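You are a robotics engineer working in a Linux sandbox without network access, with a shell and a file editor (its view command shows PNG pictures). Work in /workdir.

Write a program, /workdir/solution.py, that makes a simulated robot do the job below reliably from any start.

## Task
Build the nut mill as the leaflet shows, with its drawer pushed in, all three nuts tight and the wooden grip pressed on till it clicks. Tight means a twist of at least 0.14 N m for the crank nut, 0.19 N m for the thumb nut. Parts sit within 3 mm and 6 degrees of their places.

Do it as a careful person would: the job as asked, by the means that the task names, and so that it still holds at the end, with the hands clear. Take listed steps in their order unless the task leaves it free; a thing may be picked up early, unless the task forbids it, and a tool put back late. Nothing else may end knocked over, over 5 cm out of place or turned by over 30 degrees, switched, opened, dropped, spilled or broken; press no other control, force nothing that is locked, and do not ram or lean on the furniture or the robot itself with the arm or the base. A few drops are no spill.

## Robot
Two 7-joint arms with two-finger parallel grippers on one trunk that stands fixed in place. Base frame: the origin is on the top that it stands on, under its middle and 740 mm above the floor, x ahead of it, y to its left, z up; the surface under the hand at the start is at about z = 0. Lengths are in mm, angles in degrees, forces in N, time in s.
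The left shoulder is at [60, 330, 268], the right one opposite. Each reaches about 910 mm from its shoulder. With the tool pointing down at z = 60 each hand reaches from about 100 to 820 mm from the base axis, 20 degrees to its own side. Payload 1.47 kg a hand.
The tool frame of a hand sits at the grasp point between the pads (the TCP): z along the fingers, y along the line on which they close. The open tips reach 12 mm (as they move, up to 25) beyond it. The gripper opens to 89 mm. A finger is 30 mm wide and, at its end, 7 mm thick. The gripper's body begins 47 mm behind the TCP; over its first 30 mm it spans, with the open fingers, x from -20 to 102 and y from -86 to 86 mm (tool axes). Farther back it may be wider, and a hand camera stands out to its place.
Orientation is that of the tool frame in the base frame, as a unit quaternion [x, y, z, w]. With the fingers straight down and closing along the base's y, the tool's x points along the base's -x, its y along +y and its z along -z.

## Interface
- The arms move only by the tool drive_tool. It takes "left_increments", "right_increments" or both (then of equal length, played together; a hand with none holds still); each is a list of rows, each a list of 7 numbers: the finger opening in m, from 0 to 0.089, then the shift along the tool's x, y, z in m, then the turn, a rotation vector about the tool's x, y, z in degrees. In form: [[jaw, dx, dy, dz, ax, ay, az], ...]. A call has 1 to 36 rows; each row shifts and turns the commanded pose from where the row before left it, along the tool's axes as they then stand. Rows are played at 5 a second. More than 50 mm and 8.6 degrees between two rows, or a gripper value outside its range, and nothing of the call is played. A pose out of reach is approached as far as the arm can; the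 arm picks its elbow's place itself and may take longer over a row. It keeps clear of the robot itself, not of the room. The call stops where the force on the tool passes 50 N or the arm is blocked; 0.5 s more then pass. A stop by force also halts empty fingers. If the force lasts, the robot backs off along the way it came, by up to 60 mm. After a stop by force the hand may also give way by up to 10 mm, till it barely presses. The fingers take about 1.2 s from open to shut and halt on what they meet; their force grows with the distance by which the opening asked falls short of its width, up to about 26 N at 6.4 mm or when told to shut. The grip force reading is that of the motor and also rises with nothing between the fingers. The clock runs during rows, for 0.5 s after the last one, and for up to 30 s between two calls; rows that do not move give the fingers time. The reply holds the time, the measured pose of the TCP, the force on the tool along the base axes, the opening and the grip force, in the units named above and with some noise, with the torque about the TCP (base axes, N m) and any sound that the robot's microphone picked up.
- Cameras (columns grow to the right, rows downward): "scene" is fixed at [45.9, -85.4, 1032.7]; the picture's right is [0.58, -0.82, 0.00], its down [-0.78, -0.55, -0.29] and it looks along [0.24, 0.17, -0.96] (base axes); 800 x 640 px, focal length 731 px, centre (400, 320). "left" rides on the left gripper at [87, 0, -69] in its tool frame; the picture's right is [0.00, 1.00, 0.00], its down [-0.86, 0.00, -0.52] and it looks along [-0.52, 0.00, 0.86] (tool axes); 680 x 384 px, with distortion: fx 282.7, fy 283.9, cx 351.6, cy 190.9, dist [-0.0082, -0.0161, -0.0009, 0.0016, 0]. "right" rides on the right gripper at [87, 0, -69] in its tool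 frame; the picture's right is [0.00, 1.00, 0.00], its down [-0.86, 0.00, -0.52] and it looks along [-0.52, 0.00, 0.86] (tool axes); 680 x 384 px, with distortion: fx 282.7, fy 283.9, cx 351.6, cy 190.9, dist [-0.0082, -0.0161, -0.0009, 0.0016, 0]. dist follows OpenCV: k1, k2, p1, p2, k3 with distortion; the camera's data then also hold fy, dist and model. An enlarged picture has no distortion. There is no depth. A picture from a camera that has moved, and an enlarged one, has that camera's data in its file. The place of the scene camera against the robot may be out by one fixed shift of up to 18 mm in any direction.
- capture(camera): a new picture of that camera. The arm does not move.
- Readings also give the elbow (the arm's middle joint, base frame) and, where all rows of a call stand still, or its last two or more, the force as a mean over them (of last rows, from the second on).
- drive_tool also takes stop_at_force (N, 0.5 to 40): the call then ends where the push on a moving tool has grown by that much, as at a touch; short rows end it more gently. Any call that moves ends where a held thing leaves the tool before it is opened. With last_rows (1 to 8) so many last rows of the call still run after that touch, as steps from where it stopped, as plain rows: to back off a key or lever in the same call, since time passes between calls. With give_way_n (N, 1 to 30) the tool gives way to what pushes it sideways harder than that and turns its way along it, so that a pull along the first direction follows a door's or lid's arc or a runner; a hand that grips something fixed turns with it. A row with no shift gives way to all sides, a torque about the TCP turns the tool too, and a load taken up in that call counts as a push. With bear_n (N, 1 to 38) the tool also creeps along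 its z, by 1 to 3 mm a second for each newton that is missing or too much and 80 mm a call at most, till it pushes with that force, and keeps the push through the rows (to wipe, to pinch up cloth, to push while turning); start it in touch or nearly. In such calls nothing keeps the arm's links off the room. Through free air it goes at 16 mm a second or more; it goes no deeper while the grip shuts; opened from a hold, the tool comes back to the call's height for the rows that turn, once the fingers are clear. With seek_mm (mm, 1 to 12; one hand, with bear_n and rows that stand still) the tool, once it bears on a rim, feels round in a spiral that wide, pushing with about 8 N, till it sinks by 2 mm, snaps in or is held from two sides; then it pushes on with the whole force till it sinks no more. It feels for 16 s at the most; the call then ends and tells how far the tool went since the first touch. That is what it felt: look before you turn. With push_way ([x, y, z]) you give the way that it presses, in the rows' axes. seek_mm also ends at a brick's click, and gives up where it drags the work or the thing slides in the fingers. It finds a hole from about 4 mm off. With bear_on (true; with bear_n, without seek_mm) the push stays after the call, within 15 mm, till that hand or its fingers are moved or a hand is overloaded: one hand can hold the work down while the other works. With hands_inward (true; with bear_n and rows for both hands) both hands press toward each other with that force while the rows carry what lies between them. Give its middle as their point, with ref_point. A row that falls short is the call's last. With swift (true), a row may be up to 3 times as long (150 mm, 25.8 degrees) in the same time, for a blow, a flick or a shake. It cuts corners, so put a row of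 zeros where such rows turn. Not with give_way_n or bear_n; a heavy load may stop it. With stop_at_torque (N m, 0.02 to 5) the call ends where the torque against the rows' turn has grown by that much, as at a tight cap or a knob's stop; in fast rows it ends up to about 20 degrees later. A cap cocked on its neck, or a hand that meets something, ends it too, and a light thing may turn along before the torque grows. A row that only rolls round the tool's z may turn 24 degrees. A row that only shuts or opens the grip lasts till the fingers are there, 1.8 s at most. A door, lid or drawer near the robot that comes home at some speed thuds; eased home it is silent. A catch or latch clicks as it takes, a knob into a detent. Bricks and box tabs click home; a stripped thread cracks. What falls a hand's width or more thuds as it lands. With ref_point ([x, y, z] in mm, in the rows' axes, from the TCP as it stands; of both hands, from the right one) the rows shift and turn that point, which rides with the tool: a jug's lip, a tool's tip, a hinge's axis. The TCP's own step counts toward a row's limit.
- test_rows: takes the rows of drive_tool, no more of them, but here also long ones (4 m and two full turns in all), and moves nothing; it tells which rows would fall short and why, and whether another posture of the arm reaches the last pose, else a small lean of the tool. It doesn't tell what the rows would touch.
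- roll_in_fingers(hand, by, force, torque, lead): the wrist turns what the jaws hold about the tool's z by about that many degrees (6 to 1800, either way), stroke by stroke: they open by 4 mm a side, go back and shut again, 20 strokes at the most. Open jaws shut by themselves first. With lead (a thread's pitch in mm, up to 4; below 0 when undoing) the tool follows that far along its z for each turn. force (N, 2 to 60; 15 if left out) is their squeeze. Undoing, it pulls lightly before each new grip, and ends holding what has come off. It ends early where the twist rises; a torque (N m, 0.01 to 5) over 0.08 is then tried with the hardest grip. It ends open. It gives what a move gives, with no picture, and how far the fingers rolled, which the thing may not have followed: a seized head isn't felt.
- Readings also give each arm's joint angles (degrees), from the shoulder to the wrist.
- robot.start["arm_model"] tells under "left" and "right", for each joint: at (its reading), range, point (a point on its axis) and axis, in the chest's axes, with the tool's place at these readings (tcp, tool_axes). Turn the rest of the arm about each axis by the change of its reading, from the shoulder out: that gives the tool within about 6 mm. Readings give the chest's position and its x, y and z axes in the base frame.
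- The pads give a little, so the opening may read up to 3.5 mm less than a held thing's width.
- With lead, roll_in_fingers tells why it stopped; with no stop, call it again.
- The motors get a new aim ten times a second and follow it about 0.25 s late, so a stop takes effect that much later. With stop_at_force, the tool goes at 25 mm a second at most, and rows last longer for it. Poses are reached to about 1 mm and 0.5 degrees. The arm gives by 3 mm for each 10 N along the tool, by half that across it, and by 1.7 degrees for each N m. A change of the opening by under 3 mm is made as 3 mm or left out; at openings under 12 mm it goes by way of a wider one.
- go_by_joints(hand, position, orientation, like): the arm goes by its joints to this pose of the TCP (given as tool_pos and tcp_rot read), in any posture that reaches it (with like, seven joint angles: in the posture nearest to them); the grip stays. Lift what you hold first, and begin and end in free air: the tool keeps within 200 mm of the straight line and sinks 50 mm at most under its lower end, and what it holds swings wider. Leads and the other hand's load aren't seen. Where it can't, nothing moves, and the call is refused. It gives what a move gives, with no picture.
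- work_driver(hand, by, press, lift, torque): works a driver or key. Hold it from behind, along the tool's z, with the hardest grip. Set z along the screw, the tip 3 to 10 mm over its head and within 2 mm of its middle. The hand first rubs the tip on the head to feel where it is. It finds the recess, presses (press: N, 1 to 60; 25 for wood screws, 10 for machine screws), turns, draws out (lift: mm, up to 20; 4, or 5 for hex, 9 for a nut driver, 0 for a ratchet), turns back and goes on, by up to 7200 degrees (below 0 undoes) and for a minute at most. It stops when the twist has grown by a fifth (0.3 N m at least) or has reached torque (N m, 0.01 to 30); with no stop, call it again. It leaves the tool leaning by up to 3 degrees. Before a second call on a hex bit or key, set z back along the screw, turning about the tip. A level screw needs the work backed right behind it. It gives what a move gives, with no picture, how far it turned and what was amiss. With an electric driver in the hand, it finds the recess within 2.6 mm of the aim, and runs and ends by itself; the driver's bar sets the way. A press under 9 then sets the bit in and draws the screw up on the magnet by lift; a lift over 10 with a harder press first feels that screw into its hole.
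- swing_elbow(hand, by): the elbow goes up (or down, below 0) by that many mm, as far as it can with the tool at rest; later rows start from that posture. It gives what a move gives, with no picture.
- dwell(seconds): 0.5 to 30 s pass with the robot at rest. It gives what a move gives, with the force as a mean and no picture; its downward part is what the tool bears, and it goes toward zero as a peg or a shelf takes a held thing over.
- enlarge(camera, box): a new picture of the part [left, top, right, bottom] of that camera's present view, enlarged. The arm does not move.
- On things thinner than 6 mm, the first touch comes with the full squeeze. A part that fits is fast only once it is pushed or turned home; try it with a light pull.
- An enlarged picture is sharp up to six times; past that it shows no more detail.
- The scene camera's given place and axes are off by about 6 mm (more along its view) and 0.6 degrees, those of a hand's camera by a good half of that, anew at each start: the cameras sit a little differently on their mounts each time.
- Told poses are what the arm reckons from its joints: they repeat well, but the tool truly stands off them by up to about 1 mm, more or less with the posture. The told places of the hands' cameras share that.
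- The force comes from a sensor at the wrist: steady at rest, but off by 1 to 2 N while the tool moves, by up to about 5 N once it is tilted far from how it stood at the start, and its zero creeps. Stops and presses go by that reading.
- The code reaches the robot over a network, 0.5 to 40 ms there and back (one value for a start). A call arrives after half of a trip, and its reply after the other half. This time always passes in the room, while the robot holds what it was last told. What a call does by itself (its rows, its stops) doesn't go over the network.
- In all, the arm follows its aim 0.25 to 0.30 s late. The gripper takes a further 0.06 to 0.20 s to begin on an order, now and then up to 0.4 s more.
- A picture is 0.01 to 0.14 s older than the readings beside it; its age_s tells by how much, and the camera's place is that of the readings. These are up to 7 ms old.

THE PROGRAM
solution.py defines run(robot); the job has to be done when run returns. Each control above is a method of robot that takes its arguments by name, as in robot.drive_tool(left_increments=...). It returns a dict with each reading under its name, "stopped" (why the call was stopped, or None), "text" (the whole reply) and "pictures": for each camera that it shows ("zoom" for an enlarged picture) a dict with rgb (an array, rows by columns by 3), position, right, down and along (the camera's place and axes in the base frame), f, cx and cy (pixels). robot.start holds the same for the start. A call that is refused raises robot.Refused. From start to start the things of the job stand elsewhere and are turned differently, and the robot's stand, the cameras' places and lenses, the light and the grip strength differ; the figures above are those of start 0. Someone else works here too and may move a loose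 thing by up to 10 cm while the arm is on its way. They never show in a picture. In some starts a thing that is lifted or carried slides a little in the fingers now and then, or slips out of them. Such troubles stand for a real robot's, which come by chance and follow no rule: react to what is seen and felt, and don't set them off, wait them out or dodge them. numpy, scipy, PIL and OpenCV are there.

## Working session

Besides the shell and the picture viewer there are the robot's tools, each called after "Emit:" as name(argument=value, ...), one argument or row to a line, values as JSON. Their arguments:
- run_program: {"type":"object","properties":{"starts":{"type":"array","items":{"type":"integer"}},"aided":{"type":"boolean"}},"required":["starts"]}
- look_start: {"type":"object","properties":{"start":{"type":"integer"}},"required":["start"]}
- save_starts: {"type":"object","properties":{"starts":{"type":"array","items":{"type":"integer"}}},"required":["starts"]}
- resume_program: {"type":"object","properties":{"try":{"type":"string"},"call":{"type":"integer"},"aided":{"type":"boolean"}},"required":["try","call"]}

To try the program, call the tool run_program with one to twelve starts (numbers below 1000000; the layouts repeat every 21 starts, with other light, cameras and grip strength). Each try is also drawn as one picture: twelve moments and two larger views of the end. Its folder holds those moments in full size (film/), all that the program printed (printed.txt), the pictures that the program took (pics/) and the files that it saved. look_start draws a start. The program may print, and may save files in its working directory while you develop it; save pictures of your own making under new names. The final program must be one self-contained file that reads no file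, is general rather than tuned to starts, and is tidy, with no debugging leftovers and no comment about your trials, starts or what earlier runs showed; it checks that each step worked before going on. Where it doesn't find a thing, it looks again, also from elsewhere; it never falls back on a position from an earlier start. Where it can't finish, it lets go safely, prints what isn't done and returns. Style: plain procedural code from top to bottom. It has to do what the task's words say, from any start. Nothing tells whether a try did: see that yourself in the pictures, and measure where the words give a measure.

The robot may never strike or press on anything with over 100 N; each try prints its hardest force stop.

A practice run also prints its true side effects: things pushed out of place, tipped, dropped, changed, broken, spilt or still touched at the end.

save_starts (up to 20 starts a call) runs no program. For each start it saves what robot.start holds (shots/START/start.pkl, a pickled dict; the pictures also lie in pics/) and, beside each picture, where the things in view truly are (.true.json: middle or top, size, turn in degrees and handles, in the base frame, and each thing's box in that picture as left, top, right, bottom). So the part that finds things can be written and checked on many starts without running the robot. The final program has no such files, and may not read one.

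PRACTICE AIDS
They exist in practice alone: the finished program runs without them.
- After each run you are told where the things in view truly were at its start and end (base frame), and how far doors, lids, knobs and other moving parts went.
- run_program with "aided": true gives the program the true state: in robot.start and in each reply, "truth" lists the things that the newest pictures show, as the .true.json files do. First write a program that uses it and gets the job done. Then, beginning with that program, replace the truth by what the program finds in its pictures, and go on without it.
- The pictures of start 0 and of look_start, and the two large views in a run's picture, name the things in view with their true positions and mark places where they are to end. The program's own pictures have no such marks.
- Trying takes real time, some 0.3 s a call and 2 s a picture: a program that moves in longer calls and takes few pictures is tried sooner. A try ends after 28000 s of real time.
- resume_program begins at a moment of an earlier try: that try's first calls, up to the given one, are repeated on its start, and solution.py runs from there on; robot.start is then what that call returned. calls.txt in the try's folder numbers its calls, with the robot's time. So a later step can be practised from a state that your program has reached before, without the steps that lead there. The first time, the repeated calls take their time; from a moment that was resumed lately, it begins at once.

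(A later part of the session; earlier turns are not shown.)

```bash
cd /workdir; cat src/10_geometry.py src/58_survey.py; grep -n "arm base" src/*.py
```

```text
# ---------------------------------------------------------------------------------------------
# Poses (4 x 4 matrices; mm and degrees)
# ---------------------------------------------------------------------------------------------

UP = np.array([0, 0, 1.0])


def wrap(angle):
    return (angle + 180) % 360 - 180


def spin(vector):
    """Rotation matrix of a rotation vector."""
    return cv2.Rodrigues(np.radians(np.asarray(vector, float)))[0]


def spin_of(matrix):
    """Rotation vector of a rotation matrix."""
    return Rotation.from_matrix(matrix).as_rotvec(degrees=True)


def pose_at(place=(0, 0, 0), axes=np.eye(3)):
    pose = np.eye(4)
    pose[:3, :3], pose[:3, 3] = axes, place
    return pose


def flat_pose(x, y, z=0, yaw=0):
    return pose_at((x, y, z), spin((0, 0, yaw)))


def turned(vector):
    return pose_at(axes=spin(vector))


def inverse(pose):
    return pose_at(-pose[:3, :3].T @ pose[:3, 3], pose[:3, :3].T)


def shifted(pose, shift):
    """The pose moved along the base's axes."""
    return pose_at(pose[:3, 3] + shift, pose[:3, :3])


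def carry(pose, points):
    return np.asarray(points, float) @ pose[:3, :3].T + pose[:3, 3]


def bearing(vector):
    return np.degrees(np.arctan2(vector[1], vector[0]))


def angle_between(a, b):
    return np.degrees(np.arctan2(np.linalg.norm(np.cross(a, b)), np.dot(a, b)))


def gap_between(a, b):
    """Level distance between the origins of two poses."""
    return np.linalg.norm(a[:2, 3] - b[:2, 3])


def tilt_of(pose):
    return angle_between(pose[:3, 2], UP)


def yaw_of(pose):
    return bearing(pose[:3, 0])
# ---------------------------------------------------------------------------------------------
# Surveying the table
# ---------------------------------------------------------------------------------------------

# Where the left hand looks from (x, y, heading, pitch); the right one mirrors them.
STATIONS = ((400, 100, -34, 0), (420, 100, -34, 40), (450, 330, 0, 40), (400, 560, 25, 30), (340, 520, 25, 0), (390, 330, 0, 0))
# Scores of a close look: one that settles the matter, and the least that is acted on.
SURE, FAINT = 0.33, 0.19


def begin(robot):
    """All that the program knows, as it stands at the start."""
    start = robot.start
    work = {'robot': robot, 'readings': start, 'heard': '', 'builder': None, 'table': None, 'surveys': 0, 'tried': set(), 'mishaps': []}
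    work.update({key: np.zeros((0, 4)) for key in ('clutter', 'first clutter', 'kept free')})
    work.update({key: {} for key in ('things', 'searched', 'first views', 'forked', 'jaw', 'shoulder', 'ranges', 'mount', 'lens', 'light')})
    note_pose(work, 'mast', np.eye(4))
    for hand, base in zip(HANDS, ('arm base 1', 'arm base 2')):
        tool, picture = tool_pose(work, hand), start['pictures'][hand]
        axes = camera_axes(picture)
        work['jaw'][hand] = WIDEST
        work['shoulder'][hand] = np.add(start['chest position'], start['arm_model'][hand]['point'][0])
        work['ranges'][hand] = np.array(start['arm_model'][hand]['range'])
        work['mount'][hand] = pose_at(axes=tool[:3, :3].T @ axes)
        work['lens'][hand] = pose_at(axes.T @ (picture['position'] - tool[:3, 3]))
        work['light'][hand] = light_in(picture['rgb'])
        note_pose(work, base, flat_pose(*work['shoulder'][hand][:2]), 2)
    return work


def tour(work):
    """Wide views of the whole table, from somewhat different places each time."""
    views, dice = [], np.random.default_rng(work['surveys'])
    if work['table'] is None:
        views = [look_wide(work, hand) for hand in HANDS]
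        find_table(work, views)
    else:
        for hand in HANDS:
            park(work, hand)
    for hand in HANDS[::-1]:
        if not held_by(work, hand):
            work['jaw'][hand] = WIDEST
        for place in STATIONS:
            change = dice.uniform(-1, 1, 4) * (40, 60, 25, 10) * (work['surveys'] > 0)
            if travel(work, hand, station(hand, *(place + change))):
                views.append(look_wide(work, hand))
        park(work, hand)
    work['surveys'] += 1
    return views


def go_to_see(work, hand, points, heading, place):
    """Turns the camera toward the heading, at a place that is told from the points' top and turns with it."""
    top, cloud = np.append(points[:, :2].mean(0), points[:, 2].max()), obstacles(work)
    poses = [pose_at(top + spin((0, 0, heading)) @ place + higher * UP, tool_axes(heading)) for higher in (0, 60, 120)]
    return any(awkwardness(work, hand, pose, work['jaw'][hand], cloud) < 5 and travel(work, hand, pose) for pose in poses)


def look_from(work, hand, name, heading, place):
    box = corners(shape_of(name), pose_of(work, name), 8)
    return look(work, hand, box) if go_to_see(work, hand, box, heading, place) else None


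def fly_round(work, hand):
    """Views of the mill from above, with the camera on different sides and at two heights."""
    out = bearing(pose_of(work, 'body')[:3, 3] - work['shoulder'][hand])
    places = ((-40, 0, 50), (0, 40, 110), (-60, -30, 50), (0, -40, 110), (20, 0, 50))
    views = [look_from(work, hand, 'body', out + roll, place) for roll, place in zip((-140, -70, 0, 70, 140), places)]
    return [view for view in views if view]


def find_front(work, hand):
    """Turns the body's axes so that the side with the slot, which bears bright letters, is at -y."""
    pose, turn = pose_of(work, 'body'), yaw_of(tool_pose(work, hand))
    sides = [(side, yaw_of(pose) + 90 * side + aside) for aside in (0, 25, -25, 50, -50) for side in (-1, 1)]
    for side, heading in sorted(sides[:2], key=lambda option: abs(wrap(option[1] - turn))) + sides[2:]:
        view = look_from(work, hand, 'body', heading, (105, 0, 40))
        if view:
            letters = np.stack(np.meshgrid(np.r_[-65:-35, 35:65], [54 * side], np.r_[24:37], indexing='ij'), -1)[:, 0]
            red = sample(view['rgb'], project(view, carry(pose, letters))[0])[..., 0] / view['light'][0] + 0.02
            contrast = np.percentile(red, 93) / np.percentile(red, 30)
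            log('   front', side, contrast)
            if (contrast > 1.9) == (side > 0):
                note_pose(work, 'body', pose @ turned((0, 0, 180)))
            return
    raise RuntimeError('neither side of the mill can be looked at')


def set_up(work, views):
    """Chooses the hand that builds, and calibrates both cameras."""
    mill = pose_of(work, 'body')[:3, 3]
    builder = min(HANDS, key=lambda hand: np.linalg.norm(mill - work['shoulder'][hand]))
    find_leaflets(work, views)
    calibrate(work, builder, ['body', 'board'], views + fly_round(work, builder))
    calibrate(work, other_hand(builder), ['body', 'board'], views)
    find_table(work, views)
    find_leaflets(work, views)
    find_front(work, builder)
    work['builder'] = builder
    log('   lens', *(work['lens'][h][:3, 3] for h in HANDS), 'body', P(pose_of(work, 'body')), 'table', work['table'].ravel())


def views_of(work, box):
    """Close views of a box, from up to three sides."""
    views = []
    for hand in sorted(HANDS, key=lambda hand: np.linalg.norm(box.mean(0) - work['shoulder'][hand])):
        if len(views) < 2 and not held_by(work, hand):
            out, work['jaw'][hand] = bearing(box.mean(0) - work['shoulder'][hand]), WIDEST
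            park(work, other_hand(hand))
            for roll, ahead in ((0, 20), (110, 20), (-110, 20), (0, 100), (60, -30), (-60, -30), (160, 60), (-160, 60)):
                if len(views) < 3 and go_to_see(work, hand, box, out + roll, (ahead, 0, 55)):
                    views.append(look(work, hand, box))
    return views


def credited(work, name, offers):
    """Those offers that there is room for; they count for less where the first survey showed that colour on something else."""
    views, wanted = work['first views'].get(name, ()), COLOURS_OF[kind_of(name)]
    return [(score * (1 - 0.6 * colour_share(shape_of(name), pose, wanted, views)), pose)
            for score, pose in offers if score > 0.06 and not overlaps(work, name, pose)]


def examine(work, name, rough):
    """Looks from near how the part lies at or beside that pose; gives a score and the pose."""
    kind, form = kind_of(name), shape_of(name)
    middle, reach = middle_of(form, rough), np.linalg.norm(form['high'] - form['low']) / 2 + 20
    box = np.array(list(product(middle[0] + (-reach, reach), middle[1] + (-reach, reach), np.add(extent(form, rough), 8)[:, 2])))
    views = views_of(work, box)
    offers = credited(work, name, [pose_from_near(work, kind, middle, views)])
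    if best_of(offers)[0] < SURE:
        images = [unexplained(work, view, but=grounds_for(kind)) for view in views]
        places = likely_places(kind, level_cells(middle[:2] - 90, middle[:2] + 90, middle[2]), views, images, 1)
        offers += credited(work, name, [pose_from_near(work, kind, place, views) for place in places])
    log('   examined', name, P(rough), len(views), [('%.2f' % score, score and P(pose)) for score, pose in offers])
    return best_of(offers)


def search(work, name, views):
    """Looks closely at the few places where the views hint at the missing part, at those seen before last."""
    kind, images, found = kind_of(name), [unexplained(work, view) for view in views], []
    offers = offers_for(work, kind, SHAPES[kind], views, images) + offers_for_fallen(work, kind, views, images)
    offers = [(score, pose, middle_of(SHAPES[kind], pose)) for score, pose in credited(work, name, offers)]
    searched, before = work['searched'].setdefault(name, []), len(work['searched'].get(name, ()))

    def worth(offer):
        times = [np.linalg.norm(offer[2] - place) < 20 for place in searched]
        return offer[0] * 0.5 ** sum(times) * (not any(times[before:]))

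    log('   offers', name, [('%.2f' % o[0], P(o[1])) for o in best_first(offers)[:6]])
    while len(found) < 4 and best_of(found)[0] < SURE and any(map(worth, offers)):
        _, pose, middle = max(offers, key=worth)
        searched.append(middle)
        found.append(examine(work, name, pose))
    score, pose = best_of(found)
    if score > (FAINT if before else SURE - 0.05):
        note_pose(work, name, pose, 1)


def survey(work):
    """Looks the whole table over and brings all that is known of it up to date."""
    views, first = tour(work), not work['builder']
    if first:
        find_table(work, views)
    find_stand(work, 'body', views)
    find_stand(work, 'board', views)
    if first:
        set_up(work, views)
    for name in loose_parts(work) + riders(work, 'board'):
        if not still_there(work, name, views):
            del work['things'][name]
    if first:
        find_parts(work, views)
    find_clutter(work, views)
    missing = [name for name in PARTS if name not in work['things']]
    for name in missing:
        search(work, name, views)
    if missing:
        find_clutter(work, views)
    if first:
        fixtures = set(work['things']) - {'body', 'board', *PARTS}
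        backdrops = [dict(view, colours=unexplained(work, view, but=fixtures), screens=[], slopes={}) for view in views]
        work['first clutter'], work['first views'] = work['clutter'].copy(), dict.fromkeys(work['things'], backdrops)
src/25_parts.py:129:    'leaflet': leaflet_shape(), 'arm base': shape([lathe([(65, 0), (65, 10), (52, 150), (56, 300)])]),
src/45_routes.py:219:    return cloud_of('arm base', flat_pose(*work['shoulder'][hand][:2]), 9)
src/58_survey.py:18:    for hand, base in zip(HANDS, ('arm base 1', 'arm base 2')):
```

```bash
cd /workdir; cat solution.py; tail -60 runs/055*/printed.txt | cut -c1-220; ls runs | tail -20
```

```text
exec(open('/workdir/dev/rig.py').read())
import re
def run(robot):
    work = restore(robot, '044_start84', 'fresh')
    hand = 'left'; base = work['shoulder'][hand] * (1, 1, 0); bc = cloud_of('arm base', flat_pose(*base[:2]))[:, :3]
    gap = lambda p, j: distance_to(hand_shape(j), carry(inverse(p), bc)).min()
    park(work, 'right')
    for az, pitch, off in [(-60, -37, 0), (-60, -30, 0), (-60, -30, -15), (-60, -30, 15), (-60, -30, -30), (-60, 60, 0), (-60, 60, -15), (-60, 45, 30), (-85, -37, 0), (-85, 60, 0), (-20, -37, 0), (-20, -37, -15)]:
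        out = spin((0, 0, az)) @ (1, 0, 0); heading = (az if pitch < 0 else az + 180) + off
        at = lambda r, z: pose_at(base + out * r + z * UP, tool_axes(heading, pitch))
        work['jaw'][hand] = 37.
        try: ok = travel(work, hand, at(122, 75), [])
        except RuntimeError as e: log('err', e); ok = False
        if not ok: log(az, pitch, off, 'cannot'); continue
        res = []
        for z, step in ((69, 6), (33, 6), (33, 3)):
            go_straight(work, hand, at(122, z))
            last = next(r for r in range(122, 70, -1) if gap(at(r - 1, z), 37) < 6)
            go_straight(work, hand, at(last, z), step, stop_at_force=5)
            p = tool_pose(work, hand)
            res.append('z%d step%d r %.1f (asked %d) gap %.1f' % (z, step, np.linalg.norm((p[:3, 3] - base)[:2]), last, gap(p, 37)))
            go_straight(work, hand, at(122, z))
        log('RES', az, pitch, off, res)
        go_straight(work, hand, at(135, 90))
052_start137
052_start140
052_start141
052_start142
052_start143
053_start11
053_start2
054_start147
054_start148
054_start149
054_start150
054_start156
054_start158
054_start161
054_start162
054_start163
054_start164
054_start166
055_start0
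dry
```

```bash
cd /workdir; grep -n "RES\|cannot\|err" runs/055_start0/*.txt | cut -c1-250 | head -30; ls runs/055_start0 runs/053_start11 runs/054_start158 | head -60; cat dev/rig.py; cat dev/dry.py
```

```text
runs/055_start0/log.txt:2:RES -60 -37 0 ['z69 step6 r 102.6 (asked 90) gap 17.5', 'z33 step6 r 94.2 (asked 93) gap 7.2', 'z33 step3 r 95.0 (asked 93) gap 7.5']
runs/055_start0/log.txt:4:RES -60 -30 0 ['z69 step6 r 101.2 (asked 89) gap 17.3', 'z33 step6 r 93.0 (asked 92) gap 6.6', 'z33 step3 r 92.3 (asked 92) gap 6.5']
runs/055_start0/log.txt:6:RES -60 -30 -15 ['z69 step6 r 99.4 (asked 96) gap 9.9', 'z33 step6 r 99.1 (asked 99) gap 6.4', 'z33 step3 r 98.7 (asked 99) gap 6.0']
runs/055_start0/log.txt:8:RES -60 -30 15 ['z69 step6 r 106.6 (asked 96) gap 16.8', 'z33 step6 r 99.1 (asked 99) gap 6.2', 'z33 step3 r 98.8 (asked 99) gap 5.9']
runs/055_start0/log.txt:10:RES -60 -30 -30 ['z69 step6 r 106.0 (asked 100) gap 11.7', 'z33 step6 r 102.9 (asked 103) gap 6.1', 'z33 step3 r 103.3 (asked 103) gap 6.3']
runs/055_start0/log.txt:13:RES -60 60 0 ['z69 step6 r 104.6 (asked 91) gap 18.6', 'z33 step6 r 104.5 (asked 94) gap 15.3', 'z33 step3 r 104.6 (asked 94) gap 15.3']
runs/055_start0/log.txt:15:RES -60 60 -15 ['z69 step6 r 103.4 (asked 98) gap 11.8', 'z33 step6 r 103.5 (asked 101) gap 8.7', 'z33 step3 r 102.8 (asked 101) gap 8.2']
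runs/055_start0/log.txt:17:RES -60 45 30 ['z69 step6 r 112.4 (asked 102) gap 15.9', 'z33 step6 r 107.1 (asked 105) gap 7.6', 'z33 step3 r 106.5 (asked 105) gap 7.4']
runs/055_start0/log.txt:19:RES -85 -37 0 ['z69 step6 r 96.4 (asked 90) gap 11.6', 'z33 step6 r 94.9 (asked 94) gap 7.3', 'z33 step3 r 93.7 (asked 94) gap 6.3']
runs/055_start0/log.txt:21:-85 60 0 cannot
runs/055_start0/log.txt:24:RES -20 -37 0 ['z69 step6 r 108.9 (asked 90) gap 23.3', 'z33 step6 r 101.5 (asked 93) gap 13.2', 'z33 step3 r 99.9 (asked 93) gap 11.4']
runs/055_start0/log.txt:27:RES -20 -37 -15 ['z69 step6 r 111.8 (asked 97) gap 20.7', 'z33 step6 r 103.5 (asked 100) gap 9.5', 'z33 step3 r 103.6 (asked 100) gap 9.6']
runs/053_start11:
calls.txt
film
film.png
log.txt
pics
printed.txt
solution.py

runs/054_start158:
calls.txt
film
film.png
log.txt
pics
printed.txt
solution.py
state
views

runs/055_start0:
calls.txt
film
film.png
log.txt
pics
printed.txt
solution.py
"""Dev rig: loads src/*.py into one namespace, logs calls, keeps views, checkpoints."""
import os
for _v in ('OMP_NUM_THREADS','OPENBLAS_NUM_THREADS'): os.environ[_v]='1'
import resource, glob, pickle, time, sys, traceback
for _f in sorted(glob.glob('/workdir/src/[0-9]*.py')): exec(compile(open(_f).read(), _f, 'exec'))
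cv2.setNumThreads(1)
np.set_printoptions(precision=1, suppress=True, linewidth=200)
LOG = None
def log(*a):
    global LOG
    if LOG is None: LOG = open('log.txt', 'a', buffering=1)
    print(*a, file=LOG)
_call, _look, _look_wide, _attempt = call, look, look_wide, attempt
T0 = time.time(); CAP = 4200
def call(work, control, **k):
    if time.time() - T0 > CAP: raise SystemExit('real time cap')
    r = _call(work, control, **k); work['calls'] = work.get('calls', 0) + 1
    if r.get('truth') and control == 'enlarge': work['truth'] = r['truth']
    if control == 'test_rows' and 'every row' not in r['text']: log('   test_rows:', r['text'][:200].replace('\n', ' '))
    for l in r['text'].split('\n'):
        if control not in ('test_rows', 'enlarge', 'capture') and not l.startswith(('left_', 'right_', 'chest', 'time', 'stops so far', 'head pan', 'hardest press', 'fingers rolled', 'strokes', 'left joints', 'right joints')) and l.strip() and ('changed by as much' not in l or k.get('stop_at_force', 0) > 10): log('   #%d %s:' % (work['calls'], control), l[:230])
    return r
def keep(work, v, tag=''):
    v['id'] = work['calls']; os.makedirs('views', exist_ok=True)
    jpg = cv2.imencode('.jpg', v['rgb'], [cv2.IMWRITE_JPEG_QUALITY, 96, cv2.IMWRITE_JPEG_SAMPLING_FACTOR, cv2.IMWRITE_JPEG_SAMPLING_FACTOR_444])[1]
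    pickle.dump(dict(view=dict(v, rgb=jpg), things=work['things'], lens=work['lens'], readings={k: x for k, x in work['readings'].items() if k.endswith(('pos', 'rot', 'opening'))}), open('views/%04d%s.pkl' % (work['calls'], tag), 'wb'))
    return v
def load_view(f):
    d = pickle.load(open(f, 'rb')); d['view']['rgb'] = cv2.imdecode(d['view']['rgb'], 1); return d
def look(work, hand, points): return keep(work, _look(work, hand, points))
def look_wide(work, hand): return keep(work, _look_wide(work, hand), 'w')
def truth_of(work, name):
    f, p = shape_of(name), pose_of(work, name); lo, hi = extent(f, p); m = (lo + hi) / 2
    c = [np.array(o['centre']) - m for o in work.get('truth', ()) if KINDS.get(o['name']) == kind_of(name)]
    h = work['things'][name].get('hand'); A = tool_pose(work, h)[:3, :3] if h else np.eye(3)
    return 'true %s' % (A.T @ min(c, key=np.linalg.norm)) if c else ''
def attempt(work, step, *a):
    log('STEP', getattr(step, '__name__', None) or step.keywords['name'], work.get('calls', 0), 'MB', resource.getrusage(0).ru_maxrss // 1024)
    try: return _attempt(work, step, *a)
    except BaseException:
        log(traceback.format_exc()); checkpoint(work, 'crash'); raise
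def show(work, hand, tag=''):
    r = work['readings']; p = tool_pose(work, hand)
    log('#%d' % work.get('calls', 0), tag, 't%.0f' % r['time'], p[:3, 3], 'h%.0f' % bearing(p[:3, 0]), 'F', r[hand + '_wrist_force'], 'op', r[hand + '_opening'], 'cpu%.0f' % time.process_time())
def P(p): return None if p is None else '%s y%.1f t%.1f' % (p[:3, 3], bearing(p[:3, 0]), angle_between(p[:3, 2], (0, 0, 1)))
def checkpoint(work, tag):
    os.makedirs('state', exist_ok=True)
    d = {k: v for k, v in work.items() if k != 'robot'}; d['first views'] = {}; d['readings'] = {k: v for k, v in work['readings'].items() if k != 'pictures'}
    pics = {h: dict(p, rgb=p['rgb'].shape) for h, p in work['robot'].start['pictures'].items()}
    pickle.dump((d, pics), open('state/%s.pkl' % tag, 'wb'))
    log('CHECKPOINT', tag, 'call', work.get('calls', 0))
class _R:
    class Refused(Exception): pass
def restore(robot, run, tag):
    work, pics = pickle.load(open('/workdir/runs/%s/state/%s.pkl' % (run, tag), 'rb'))
    pics = {h: dict(p, rgb=np.zeros(p['rgb'], 'u1')) for h, p in pics.items()}
    if robot is None:
        robot = _R(); robot.start = work['readings']; robot.test_rows = lambda **k: {'text': 'every row is in reach'}
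    robot.start['pictures'] = pics
    work.setdefault('first views', {})
    return dict(work, robot=robot, readings=robot.start)
def draw(v, items, s=1.5, gain=1.5, others=()):
    im = cv2.resize(np.clip(v['rgb'][:, :, ::-1] * float(gain), 0, 255).astype('u1'), None, fx=s, fy=s, interpolation=cv2.INTER_CUBIC)
    for i, (form, pose) in enumerate(items):
        for p in visible_edges(form, pose, v, [*others, *items[:i], *items[i + 1:]])[1]:
            cv2.circle(im, tuple(np.round(((p + .5) * s - .5) * 16).astype(int)), 16, [(0, 0, 255), (0, 255, 0), (255, 0, 255)][i % 3], -1, cv2.LINE_AA, 4)
    return im
KINDS = {'mill body': 'body', 'meal drawer': 'drawer', 'burr ring': 'ring', 'cone shaft': 'shaft', 'brass hopper': 'hopper', 'bridge bar': 'bar', 'nylon bush': 'bush', 'knurled collar': 'collar', 'crank arm': 'crank', 'long spacer': 'spacer', 'wooden grip': 'grip', 'crank nut': 'crank nut', 'thumb nut': 'thumb nut', 'parts board': 'board'}
"""dry.py run tag [seed] : runs the planning with a fake robot and perfect sight"""
exec(open('/workdir/dev/rig.py').read())
OUT=[]
def log(*a): OUT.append(' '.join(map(str,a)))
def checkpoint(work,tag):
    if tag.startswith('mishap'):
        d = {k: v for k, v in work.items() if k != 'robot'}
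        pics = {h: dict(p, rgb=p['rgb'].shape) for h, p in work['robot'].start['pictures'].items()}
        os.makedirs('/workdir/runs/dry/state',exist_ok=True); pickle.dump((d,pics),open('/workdir/runs/dry/state/%s.pkl'%TAG,'wb'))
class Fake:
    class Refused(Exception): pass
    def __init__(s,work):
        s.w=work; s.start=work['robot'].start; s.j={h:joints_of(work,h) for h in HANDS}; s.o={h:opening_of(work,h) for h in HANDS}; s.t=0; s.n=0
    def reply(s,text='',stopped=None):
        r=dict(text=text,stopped=stopped,time=s.t)
        for h in HANDS:
            p=arm_at(s.w,h,[s.j[h]])[0][0]
            r.update({h+'_tool_pos':p[:3,3],h+'_tcp_rot':Rotation.from_matrix(p[:3,:3]).as_quat(),h+'_opening':s.o[h],h+'_joint angles':s.j[h],h+'_wrist_force':0,h+'_elbow':arm_at(s.w,h,[s.j[h]])[1][0][0,:3]})
        return r
    def play(s,h,rows):
        p=arm_at(s.w,h,[s.j[h]])[0][0]; ps=[]
        for r in rows: p=p@pose_at(np.array(r[1:4])*1000,spin(r[4:])); ps.append(p)
        js=followed(s.w,h,s.j[h],ps+ps[-1:]); lo,hi=s.w['ranges'][h].T
        return js,((js>=lo-1)&(js<=hi+1)).all() and np.abs(arm_at(s.w,h,js[-1:])[0][0]-p).max()<1
    def drive_tool(s,**k):
        h='left' if 'left_increments' in k else 'right'; rows=k[h+'_increments']; js,ok=s.play(h,rows)
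        for r in rows: assert np.linalg.norm(r[1:4])<=.05 and np.linalg.norm(r[4:])<=8.6 and 0<=r[0]<=.089
        if not ok: log('!! limit',h,js[0],js[-1])
        s.j[h]=js[-1]; s.t+=.5+.2*len(rows); n=held_by(s.w,h); jaw=rows[-1][0]*1000
        s.o[h]=max(jaw,min(gape_for(n,hold_on(s.w,n))-9,85)) if n else jaw
        return s.reply()
    def dwell(s,seconds): return s.reply('heard: snap')
    def test_rows(s,**k):
        h='left' if 'left_increments' in k else 'right'
        return dict(text='every row is in reach' if s.play(h,k[h+'_increments'])[1] else 'short')
    def go_by_joints(s,hand,position,like,orientation):
        s.t+=.5+np.abs(np.array(like)-s.j[hand]).max()/45; s.j[hand]=np.array(like); return s.reply()
    def roll_in_fingers(s,hand,by,lead,torque):
        s.drive_tool(**{hand+'_increments':[[.038,0,0,lead/2400/20,0,0,by/20]]*20}); s.n+=1
        g=wall_gaps(s.w,hand,s.j[hand],[])[0]
        if g<8: log('!! roll near wall',g)
        return s.reply(stopped='rose to the torque' if s.n%2==0 else None)
def measure(work,hand,name,*a): note_pose(work,name,pose_of(work,name)); return True
def note_held(*a): pass
def has_slid(*a): return False
def aim(*a): pass
def seen_seated(work,hand,name,seat): return seat
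def survey(work): pass
def examine(work,name,rough):
    f=shape_of(name); m=middle_of(f,rough); views_of(work,m+level_grid(50,25)); e=settling(name)[2][np.argmax(WAYS_UP[:,2]@rough[2,:3])]
    log('   examine',name,P(rough),e)
    return 1,resting(f,rough[:3,:3] if e else spin((0,0,yaw_of(rough))),m*(1,1,0))
def look(*a): return None
_turn=turn_crank; TURN=[0]
def turn_crank(work,turn): TURN[0]=turn; log('turn',turn); _turn(work,turn)
def find_crank(work):
    hand=work['builder']; hub = pose_of(work, 'crank')[:3, 3]
    out, circle = bearing(hub - work['shoulder'][hand]), hub + rim(95, 20)[:, :3]
    if not any(go_to_see(work, hand, circle, out + roll, (-50, 0, 80)) for roll in (0, 100, -100)): raise RuntimeError('cannot see crank')
    turn=flat_pose(*hub,TURN[0])@inverse(flat_pose(*hub,0)); TURN[0]=0
    for n in ('crank','grip'):
        if built(work,n): note_pose(work,n,turn@pose_of(work,n))
if __name__=='__main__':
    RUN,CK=sys.argv[1:3]; TAG=RUN
    work=restore(None,RUN,CK); work.setdefault('tried',set())
    for b in ('arm base 1','arm base 2'): work['things'][b]['doubt']=2
    work['robot']=Fake(work); work['readings']=work['robot'].reply()
    work.setdefault('searched',{}); work.setdefault('forked',{})
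    if len(sys.argv)>3:
        dice=np.random.default_rng(int(sys.argv[3])); TAG=RUN+'_'+sys.argv[3]
        for n in dice.permutation([n for n in PARTS if n in work['things']])[:5]:
            n=str(n); A=[a for a in stances(kind_of(n),True) if a[2,2]<.9]; old=work['things'].pop(n); cl=obstacles(work)
            work['things'][n]=old; at=pose_of(work,n)[:3,3]*(1,1,0); del work['things'][n]; a=A[dice.integers(len(A))]
            if n=='shaft': a=spin((0,96,0))
            for r in range(10,900,3):
                p=resting(shape_of(n),spin((0,0,dice.uniform(0,360)))@a,at+np.append(dice.uniform(-r,r,2),0))
                if room_round(shape_of(n),p,cl)>3 and wall_room(work,*extent(shape_of(n),p))>5 and p[0,3]>60: break
            note_pose(work,n,p,1); log('FALLEN',n,P(p))
    done=next(i for i,n in enumerate([*PARTS,None]) if n is None or not built(work,n))
    miss=[n for n in PARTS if n not in work['things']]
    attempt(work,make_safe); tries=0; slow=[]
    while done<len(STEPS) and tries<2:
        t=time.process_time(); ok=attempt(work,STEPS[done][1]); t=time.process_time()-t
        if t>15: slow.append('%s %.0f'%(STEPS[done][0][12:],t))
        if ok: done+=1; tries=0
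        else: tries+=1; attempt(work,make_safe)
    for h in HANDS: attempt(work,park,h)
    os.makedirs('/workdir/dev/dry',exist_ok=True); open('/workdir/dev/dry/%s.txt'%TAG,'w').write('\n'.join(OUT)+'\n')
    print(RUN,'OK' if done==len(STEPS) else 'FAILED '+STEPS[done][0],'missing',miss,'sim %.0f cpu %.0f'%(work['robot'].t,time.process_time()),'moved',[l.split()[3] for l in OUT if 'set down' in l and l[0]=='#'],'drags',sum('dragged' in l for l in OUT),'noroute',sum('no route' in l for l in OUT),'slow',slow,[l[:90] for l in OUT if l.startswith(('!!','   WALL'))][:3])
```

```bash
cd /workdir; grep -n "collar\|MISHAP\|refused\|no route" runs/054_start158/log.txt | cut -c1-230 | head -60; cat runs/054_start158/printed.txt | cut -c1-200 | head; ls runs/054_start158/state runs/044_start95/state runs/044_start86/state
```

```text
2:   no route left [400. 560. 300.] y25.0 t150.0
3:   no route left [340. 520. 300.] y25.0 t180.0
4:   no route left [320. 560. 300.] y40.0 t180.0
21:   found collar [ 104.1 -253.3    0. ] y0.0 t0.0 0.39
159:MISHAP the thumb nut 2 has slipped out of the left hand
163:   no route left [320. 560. 300.] y40.0 t180.0
164:   no route left [363.2 563.4 300. ] y23.0 t158.8
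165:   no route left [351.3 562.3 300. ] y29.6 t175.2
166:   no route left [320. 560. 300.] y40.0 t180.0
170:   still there collar 0.40 0.11980780821333376
175:   no route left [320. 560. 300.] y40.0 t180.0
229:STEP collar 798 MB 328
230:   refused left [ 110.6 -241.9   68.7] y60.0 t150.0 [ 41.5   9.5  18.9 114.6   9.   47.3  23.6] [ 45.9  28.8  37.6 125.   18.6   9.4 118.7] it found no way there; nothing moved
231:   refused left [ 111.1 -241.    68.7] y60.0 t143.0 [ 51.   17.4  21.8 117.7  36.   30.5  51.4] [ 50.4  27.7  35.4 123.4  60.2   9.1  80.7] it found no way there; nothing moved
232:   refused left [ 117.4 -237.    65.5] y-135.0 t120.0 [ 31.4  32.2  43.5 119.1  48.6  26.5 -43.1] [  19.9   47.3   56.8  121.    65.4   21.4 -136.5] it found no way there; nothing moved
233:   no route left [320. 560. 300.] y40.0 t180.0
236:   no route left [320. 560. 300.] y40.0 t180.0
239:   no route left [320. 560. 300.] y40.0 t180.0
240:   refused right [ 117.4 -237.    65.5] y-135.0 t120.0 [  26.9    2.6   21.5  145.4   -1.7   96.  -168.3] [  -7.3   14.6   54.6  151.9   -4.8   79.9 -168.2] it found no way there; nothing moved
241:   refused left [ 110.6 -241.9   68.7] y60.0 t150.0 [ 42.   18.8  34.7 129.   28.9  11.5 119.3] [ 45.9  28.8  37.6 125.   18.6   9.4 118.7] it found no way there; nothing moved
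242:   refused left [ 111.1 -241.    68.7] y60.0 t143.0 [ 45.7  13.7  30.5 128.1  31.7  16.7 119. ] [ 50.4  27.7  35.4 123.4  60.2   9.1  80.7] it found no way there; nothing moved
243:   refused left [ 117.4 -237.    65.5] y-135.0 t120.0 [ 35.7  29.4  40.3 123.7  48.4  21.4 -11.5] [  19.9   47.3   56.8  121.    65.4   21.4 -136.5] it found no way there; nothing moved
244:   no route left [320. 560. 300.] y40.0 t180.0
245:   refused right [ 111.1 -241.    68.7] y60.0 t143.0 [ 58.4 -42.6   1.3 141.5   0.3 118.   -1. ] [ 60.5 -21.3  -0.4 169.1  -0.1  69.2   0.2] it found no way there; nothing moved
246:   no route left [320. 560. 300.] y40.0 t180.0
247:   refused right [ 110.6 -241.9   68.7] y60.0 t150.0 [ 58.4 -42.6   1.3 141.5   0.3 118.   -1. ] [ 60.4 -32.2  -0.3 174.4  -0.1  67.7   0.2] it found no way there; nothing moved
248:   no route left [320. 560. 300.] y40.0 t180.0
249:   refused right [ 117.4 -237.    65.5] y-135.0 t120.0 [  15.2   -3.2   36.   148.5   -3.2   92.  -115.1] [  -7.3   14.6   54.6  151.9   -4.8   79.9 -168.2] it found no way there; nothing moved
250:   refused left [ 110.6 -241.9   68.7] y60.0 t150.0 [ 22.    7.   39.  126.1  16.9  34.8  96.9] [ 45.9  28.8  37.6 125.   18.6   9.4 118.7] it found no way there; nothing moved
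251:   refused left [ 111.1 -241.    68.7] y60.0 t143.0 [ 41.    3.   19.1 123.8  20.4  40.3  95.4] [ 50.4  27.7  35.4 123.4  60.2   9.1  80.7] it found no way there; nothing moved
256:   refused left [ 117.8 -238.1   95.5] y-135.0 t120.0 [  33.4   27.9   35.5  120.    70.7   44.8 -133.4] [  27.2   35.4   47.6  120.9   74.2   31.4 -136.5] it found no way there; nothing moved
259:   no route left [320. 560. 300.] y40.0 t180.0
260:   refused left [ 123.6 -237.1   96.2] y-150.0 t120.1 [  56.8   36.2   10.   109.2   71.2   58.4 -138.6] [  47.3   33.5   20.9  110.7   65.4   55.2 -133.8] it found no way there; nothing moved
261:   refused right [ 111.1 -241.    68.7] y60.0 t143.0 [ 58.4 -42.8   1.3 141.5   0.1 118.2  -1.1] [ 60.4 -21.3  -0.4 169.1  -0.1  69.2   0.2] it found no way there; nothing moved
262:   no route left [320. 560. 300.] y40.0 t180.0
263:   refused right [ 110.6 -241.9   68.7] y60.0 t150.0 [ 58.4 -42.8   1.3 141.5   0.1 118.2  -1.1] [ 60.3 -32.2  -0.3 174.4  -0.1  67.7   0.2] it found no way there; nothing moved
264:   no route left [320. 560. 300.] y40.0 t180.0
265:   refused right [ 117.8 -238.1   65.5] y-135.0 t120.0 [  17.3   -4.5   33.8  148.5   -3.5   92.6 -112.5] [  -7.2   14.3   54.3  152.    -4.8   79.9 -168.5] it found no way there; nothing moved
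266:   no route left [320. 560. 300.] y40.0 t180.0
269:   no route left [320. 560. 300.] y40.0 t180.0
270:   refused right [ 116.4 -237.    68.7] y45.0 t143.0 [ 74.8 -22.   -6.5 169.6  -6.1  69.4  -1.5] [ 43.9 -20.4   8.2 168.3   6.7  69.1   1.2] it found no way there; nothing moved
271:   refused right [ 116.4 -237.    68.7] y45.0 t143.0 [ 73.8 -21.7  -6.7 162.7  -6.7  75.9  -3. ] [ 43.9 -20.4   8.2 168.3   6.7  69.1   1.2] it found no way there; nothing moved
272:   no route left [320. 560. 300.] y40.0 t180.0
275:   no route left [320. 560. 300.] y40.0 t180.0
278:   no route left [320. 560. 300.] y40.0 t180.0
279:   refused right [ 106.5 -233.3   95.6] y-90.2 t120.0 [  10.1   20.8   67.3  152.4  -21.4   84.  -167.1] [  -7.4   25.6   85.4  152.1  -22.7   91.9 -163.4] it found no way there; nothing moved
280:   refused right [ 111.5 -240.4   68.1] y-120.0 t135.0 [ 104.2  -23.4  -46.9  161.7  -12.2   81.4 -166.2] [ 107.3  -15.5  -50.2  163.   -10.1   73.2 -169.8] it found no way there; nothing moved
283:   measure collar [ 105.  -254.8    0. ] y-0.0 t0.0 moved [ 0.9 -1.6  0. ] 0.0 score ['0.41']
290:MISHAP something is in the way of the fingers at the collar
295:   no route left [320. 560. 300.] y40.0 t180.0
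296:   refused left [  99.  -285.6  109. ] y38.6 t149.5 [131.9  35.2 -55.7 118.1  82.2  43.7  82. ] [112.1  36.2 -40.7 100.9  65.7  56.8  76. ] it found no way there; nothing moved
297:   refused left [ 128.5 -220.   300. ] y59.7 t149.8 [134.9  28.  -60.6 122.5  75.6  43.3  83.2] [128.7  -1.8 -51.5 115.2  26.3  46.2 121.6] it found no way there; nothing moved
298:   refused left [ 128.5 -220.   300. ] y59.7 t149.8 [134.9  28.  -60.6 122.5  75.6  43.3  83.2] [128.7  -1.8 -51.5 115.2  26.3  46.2 121.6] it found no way there; nothing moved
299:   no route left [401.3 571.2 300. ] y43.1 t151.2
300:   no route left [371.4 533.6 300. ] y41.5 t180.0
301:   no route left [320. 560. 300.] y40.0 t180.0
304:   still there collar 0.44 2.2117850624241204
308:STEP collar 1004 MB 328
313:   refused left [ 117.2 -236.8   95.5] y-135.0 t120.0 [ 35.6  32.5  43.6 123.2  45.3  20.1  -8.1] [  26.2   35.8   48.9  121.3   73.7   30.7 -136.5] it found no way there; nothing moved
314:   no route left [320. 560. 300.] y40.0 t180.0
At 832 s: the thumb nut 2 has slipped out of the left hand.
At 1682 s: something is in the way of the fingers at the collar.
At 1960 s: something is in the way of the fingers at the collar.
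At 1983 s: there is no way back for the left hand.
At 2005 s: there is no way back for the left hand.
At 2026 s: there is no way back for the left hand.
At 2048 s: there is no way back for the left hand.
At 2070 s: there is no way back for the left hand.
At 2091 s: there is no way back for the left hand.
Not done: fitting the collar, fitting the crank, fitting the crank nut, fitting the grip, pressing the grip on, turning the crank to its place
runs/044_start86/state:
fresh.pkl
mishap129.pkl
mishap785.pkl
step1.pkl
step10.pkl
step11.pkl
step12.pkl
step13.pkl
step14.pkl
step15.pkl
step16.pkl
step2.pkl
step3.pkl
step4.pkl
step5.pkl
step6.pkl
step7.pkl
step8.pkl
step9.pkl

runs/044_start95/state:
fresh.pkl
mishap154.pkl
mishap239.pkl
mishap242.pkl
mishap243.pkl
mishap246.pkl
mishap247.pkl
mishap328.pkl
step1.pkl

runs/054_start158/state:
mishap1142.pkl
mishap1155.pkl
mishap1168.pkl
mishap1181.pkl
mishap1194.pkl
mishap1207.pkl
mishap1220.pkl
mishap551.pkl
mishap928.pkl
step1.pkl
step10.pkl
step2.pkl
step3.pkl
step4.pkl
step5.pkl
step6.pkl
step7.pkl
step8.pkl
step9.pkl
```

```bash
cd /workdir; cat src/20_shapes.py | head -100; ls runs/*/state/fresh.pkl
```

```text
# ---------------------------------------------------------------------------------------------
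# Shapes: solids that hide things, and edges (point, tangent) that show in pictures
# ---------------------------------------------------------------------------------------------

def rim(radius, z, x=0, y=0):
    a = np.linspace(0, 2 * np.pi, int(np.clip(radius * 4, 24, 90)), endpoint=False)
    c, s, o = np.cos(a), np.sin(a), np.zeros_like(a)
    return np.c_[x + radius * c, y + radius * s, z + o, -s, c, o]


def seam(a, b):
    a, b = np.array(a, float), np.array(b, float)
    length = np.linalg.norm(b - a)
    count = int(np.clip(length / 2, 5, 40))
    points = a + np.outer(np.linspace(0.08, 0.92, count), b - a)
    return np.c_[points, np.tile((b - a) / length, (count, 1))]


def frame(x0, x1, y0, y1, z):
    ends = [(x0, y0, z), (x1, y0, z), (x1, y1, z), (x0, y1, z)]
    return np.vstack([seam(ends[i - 1], ends[i]) for i in range(4)])


def block(x0, x1, y0, y1, z0, z1):
    return {'low': np.array([x0, y0, z0], float), 'high': np.array([x1, y1, z1], float)}


def lathe(outer, inner=None, x=0, y=0, outline=True):
    """A turned solid; its profiles are (radius, z) from the foot up."""
    outer = np.array(outer, float)
    radius = outer[:, 0].max()
    solid = block(x - radius, x + radius, y - radius, y + radius, outer[0, 1], outer[-1, 1])
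    inner = np.array([(-1, 0)] if inner is None else inner, float)
    return dict(solid, outer=outer, inner=inner, axis=np.array([x, y]), outline=outline)


def shape(solids, edges=()):
    return {'solids': solids, 'edges': np.vstack([np.zeros((0, 6)), *edges]),
            'low': np.min([s['low'] for s in solids], 0),
            'high': np.max([s['high'] for s in solids], 0)}


def buried(form, points, skin=0.2):
    """Which points lie deeper than skin inside the shape."""
    inside = np.zeros(len(points), bool)
    near = np.flatnonzero(((points > form['low'] + skin) & (points < form['high'] - skin)).all(1))
    for solid in form['solids']:
        p = points[near]
        hit = near[((p > solid['low'] + skin) & (p < solid['high'] - skin)).all(1)]
        if 'outer' in solid:
            p = points[hit]
            r = np.linalg.norm(p[:, :2] - solid['axis'], axis=1)
            outer, inner = (np.interp(p[:, 2], solid[k][:, 1], solid[k][:, 0]) for k in ('outer', 'inner'))
            hit = hit[(r < outer - skin) & (r > inner + skin)]
        inside[hit] = True
    return inside


def hidden(points, eye, things, skin=0.2):
    """Which points any of the (shape, pose) pairs hides from the eye."""
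    covered = np.zeros(len(points), bool)
    for form, pose in things:
        back = inverse(pose)
        start = carry(back, points)
        way = carry(back, eye) - start
        way[np.abs(way) < 1e-9] = 1e-9
        a, b = (form['low'] + min(skin, 0) - start) / way, (form['high'] - min(skin, 0) - start) / way
        enter, leave = np.minimum(a, b).max(1).clip(0), np.maximum(a, b).min(1).clip(max=1)
        rays = np.flatnonzero((leave > enter) & ~covered)
        steps = enter[rays, None] + (leave - enter)[rays, None] * np.linspace(0.08, 1, 28) ** 2
        probes = start[rays, None] + steps[..., None] * way[rays, None]
        covered[rays] = buried(form, probes.reshape(-1, 3), skin).reshape(steps.shape).any(1)
    return covered


def outlines(form, eye):
    """Edges along which the turned solids curve away from an eye (in the shape's axes)."""
    edges = []
    for solid in form['solids']:
        if solid.get('outline'):
            across = eye[:2] - solid['axis']
            for (r0, z0), (r1, z1) in zip(solid['outer'], solid['outer'][1:]):
                if z1 - z0 > 2:
                    lean = (r0 + (r1 - r0) / (z1 - z0) * (eye[2] - z0)) / np.linalg.norm(across)
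                    for side in (-1, 1) if abs(lean) < 0.95 else ():
                        a = np.radians(bearing(across)) + side * np.arccos(lean)
                        way = np.array([np.cos(a), np.sin(a)])
                        edges.append(seam([*solid['axis'] + r0 * way, z0], [*solid['axis'] + r1 * way, z1]))
    return edges


def distance_to(form, points):
    """How far each point lies outside the shape (below zero: inside); hollows count as filled."""
    nearest = np.full(len(points), np.inf)
    for solid in form['solids']:
        beyond = np.maximum(solid['low'] - points, points - solid['high'])
        if 'outer' in solid:
            radius = np.interp(points[:, 2], solid['outer'][:, 1], solid['outer'][:, 0])
            beyond = np.c_[np.linalg.norm(points[:, :2] - solid['axis'], axis=1) - radius, beyond[:, 2]]
        nearest = np.minimum(nearest, np.linalg.norm(beyond.clip(0), axis=1) + beyond.max(1).clip(max=0))
runs/038_start22/state/fresh.pkl
runs/038_start25/state/fresh.pkl
runs/038_start26/state/fresh.pkl
runs/038_start27/state/fresh.pkl
runs/038_start28/state/fresh.pkl
runs/038_start29/state/fresh.pkl
runs/039_start33/state/fresh.pkl
runs/039_start34/state/fresh.pkl
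runs/039_start39/state/fresh.pkl
runs/039_start40/state/fresh.pkl
runs/044_start100/state/fresh.pkl
runs/044_start101/state/fresh.pkl
runs/044_start84/state/fresh.pkl
runs/044_start86/state/fresh.pkl
runs/044_start87/state/fresh.pkl
runs/044_start93/state/fresh.pkl
runs/044_start94/state/fresh.pkl
runs/044_start95/state/fresh.pkl
runs/044_start98/state/fresh.pkl
runs/044_start99/state/fresh.pkl
```

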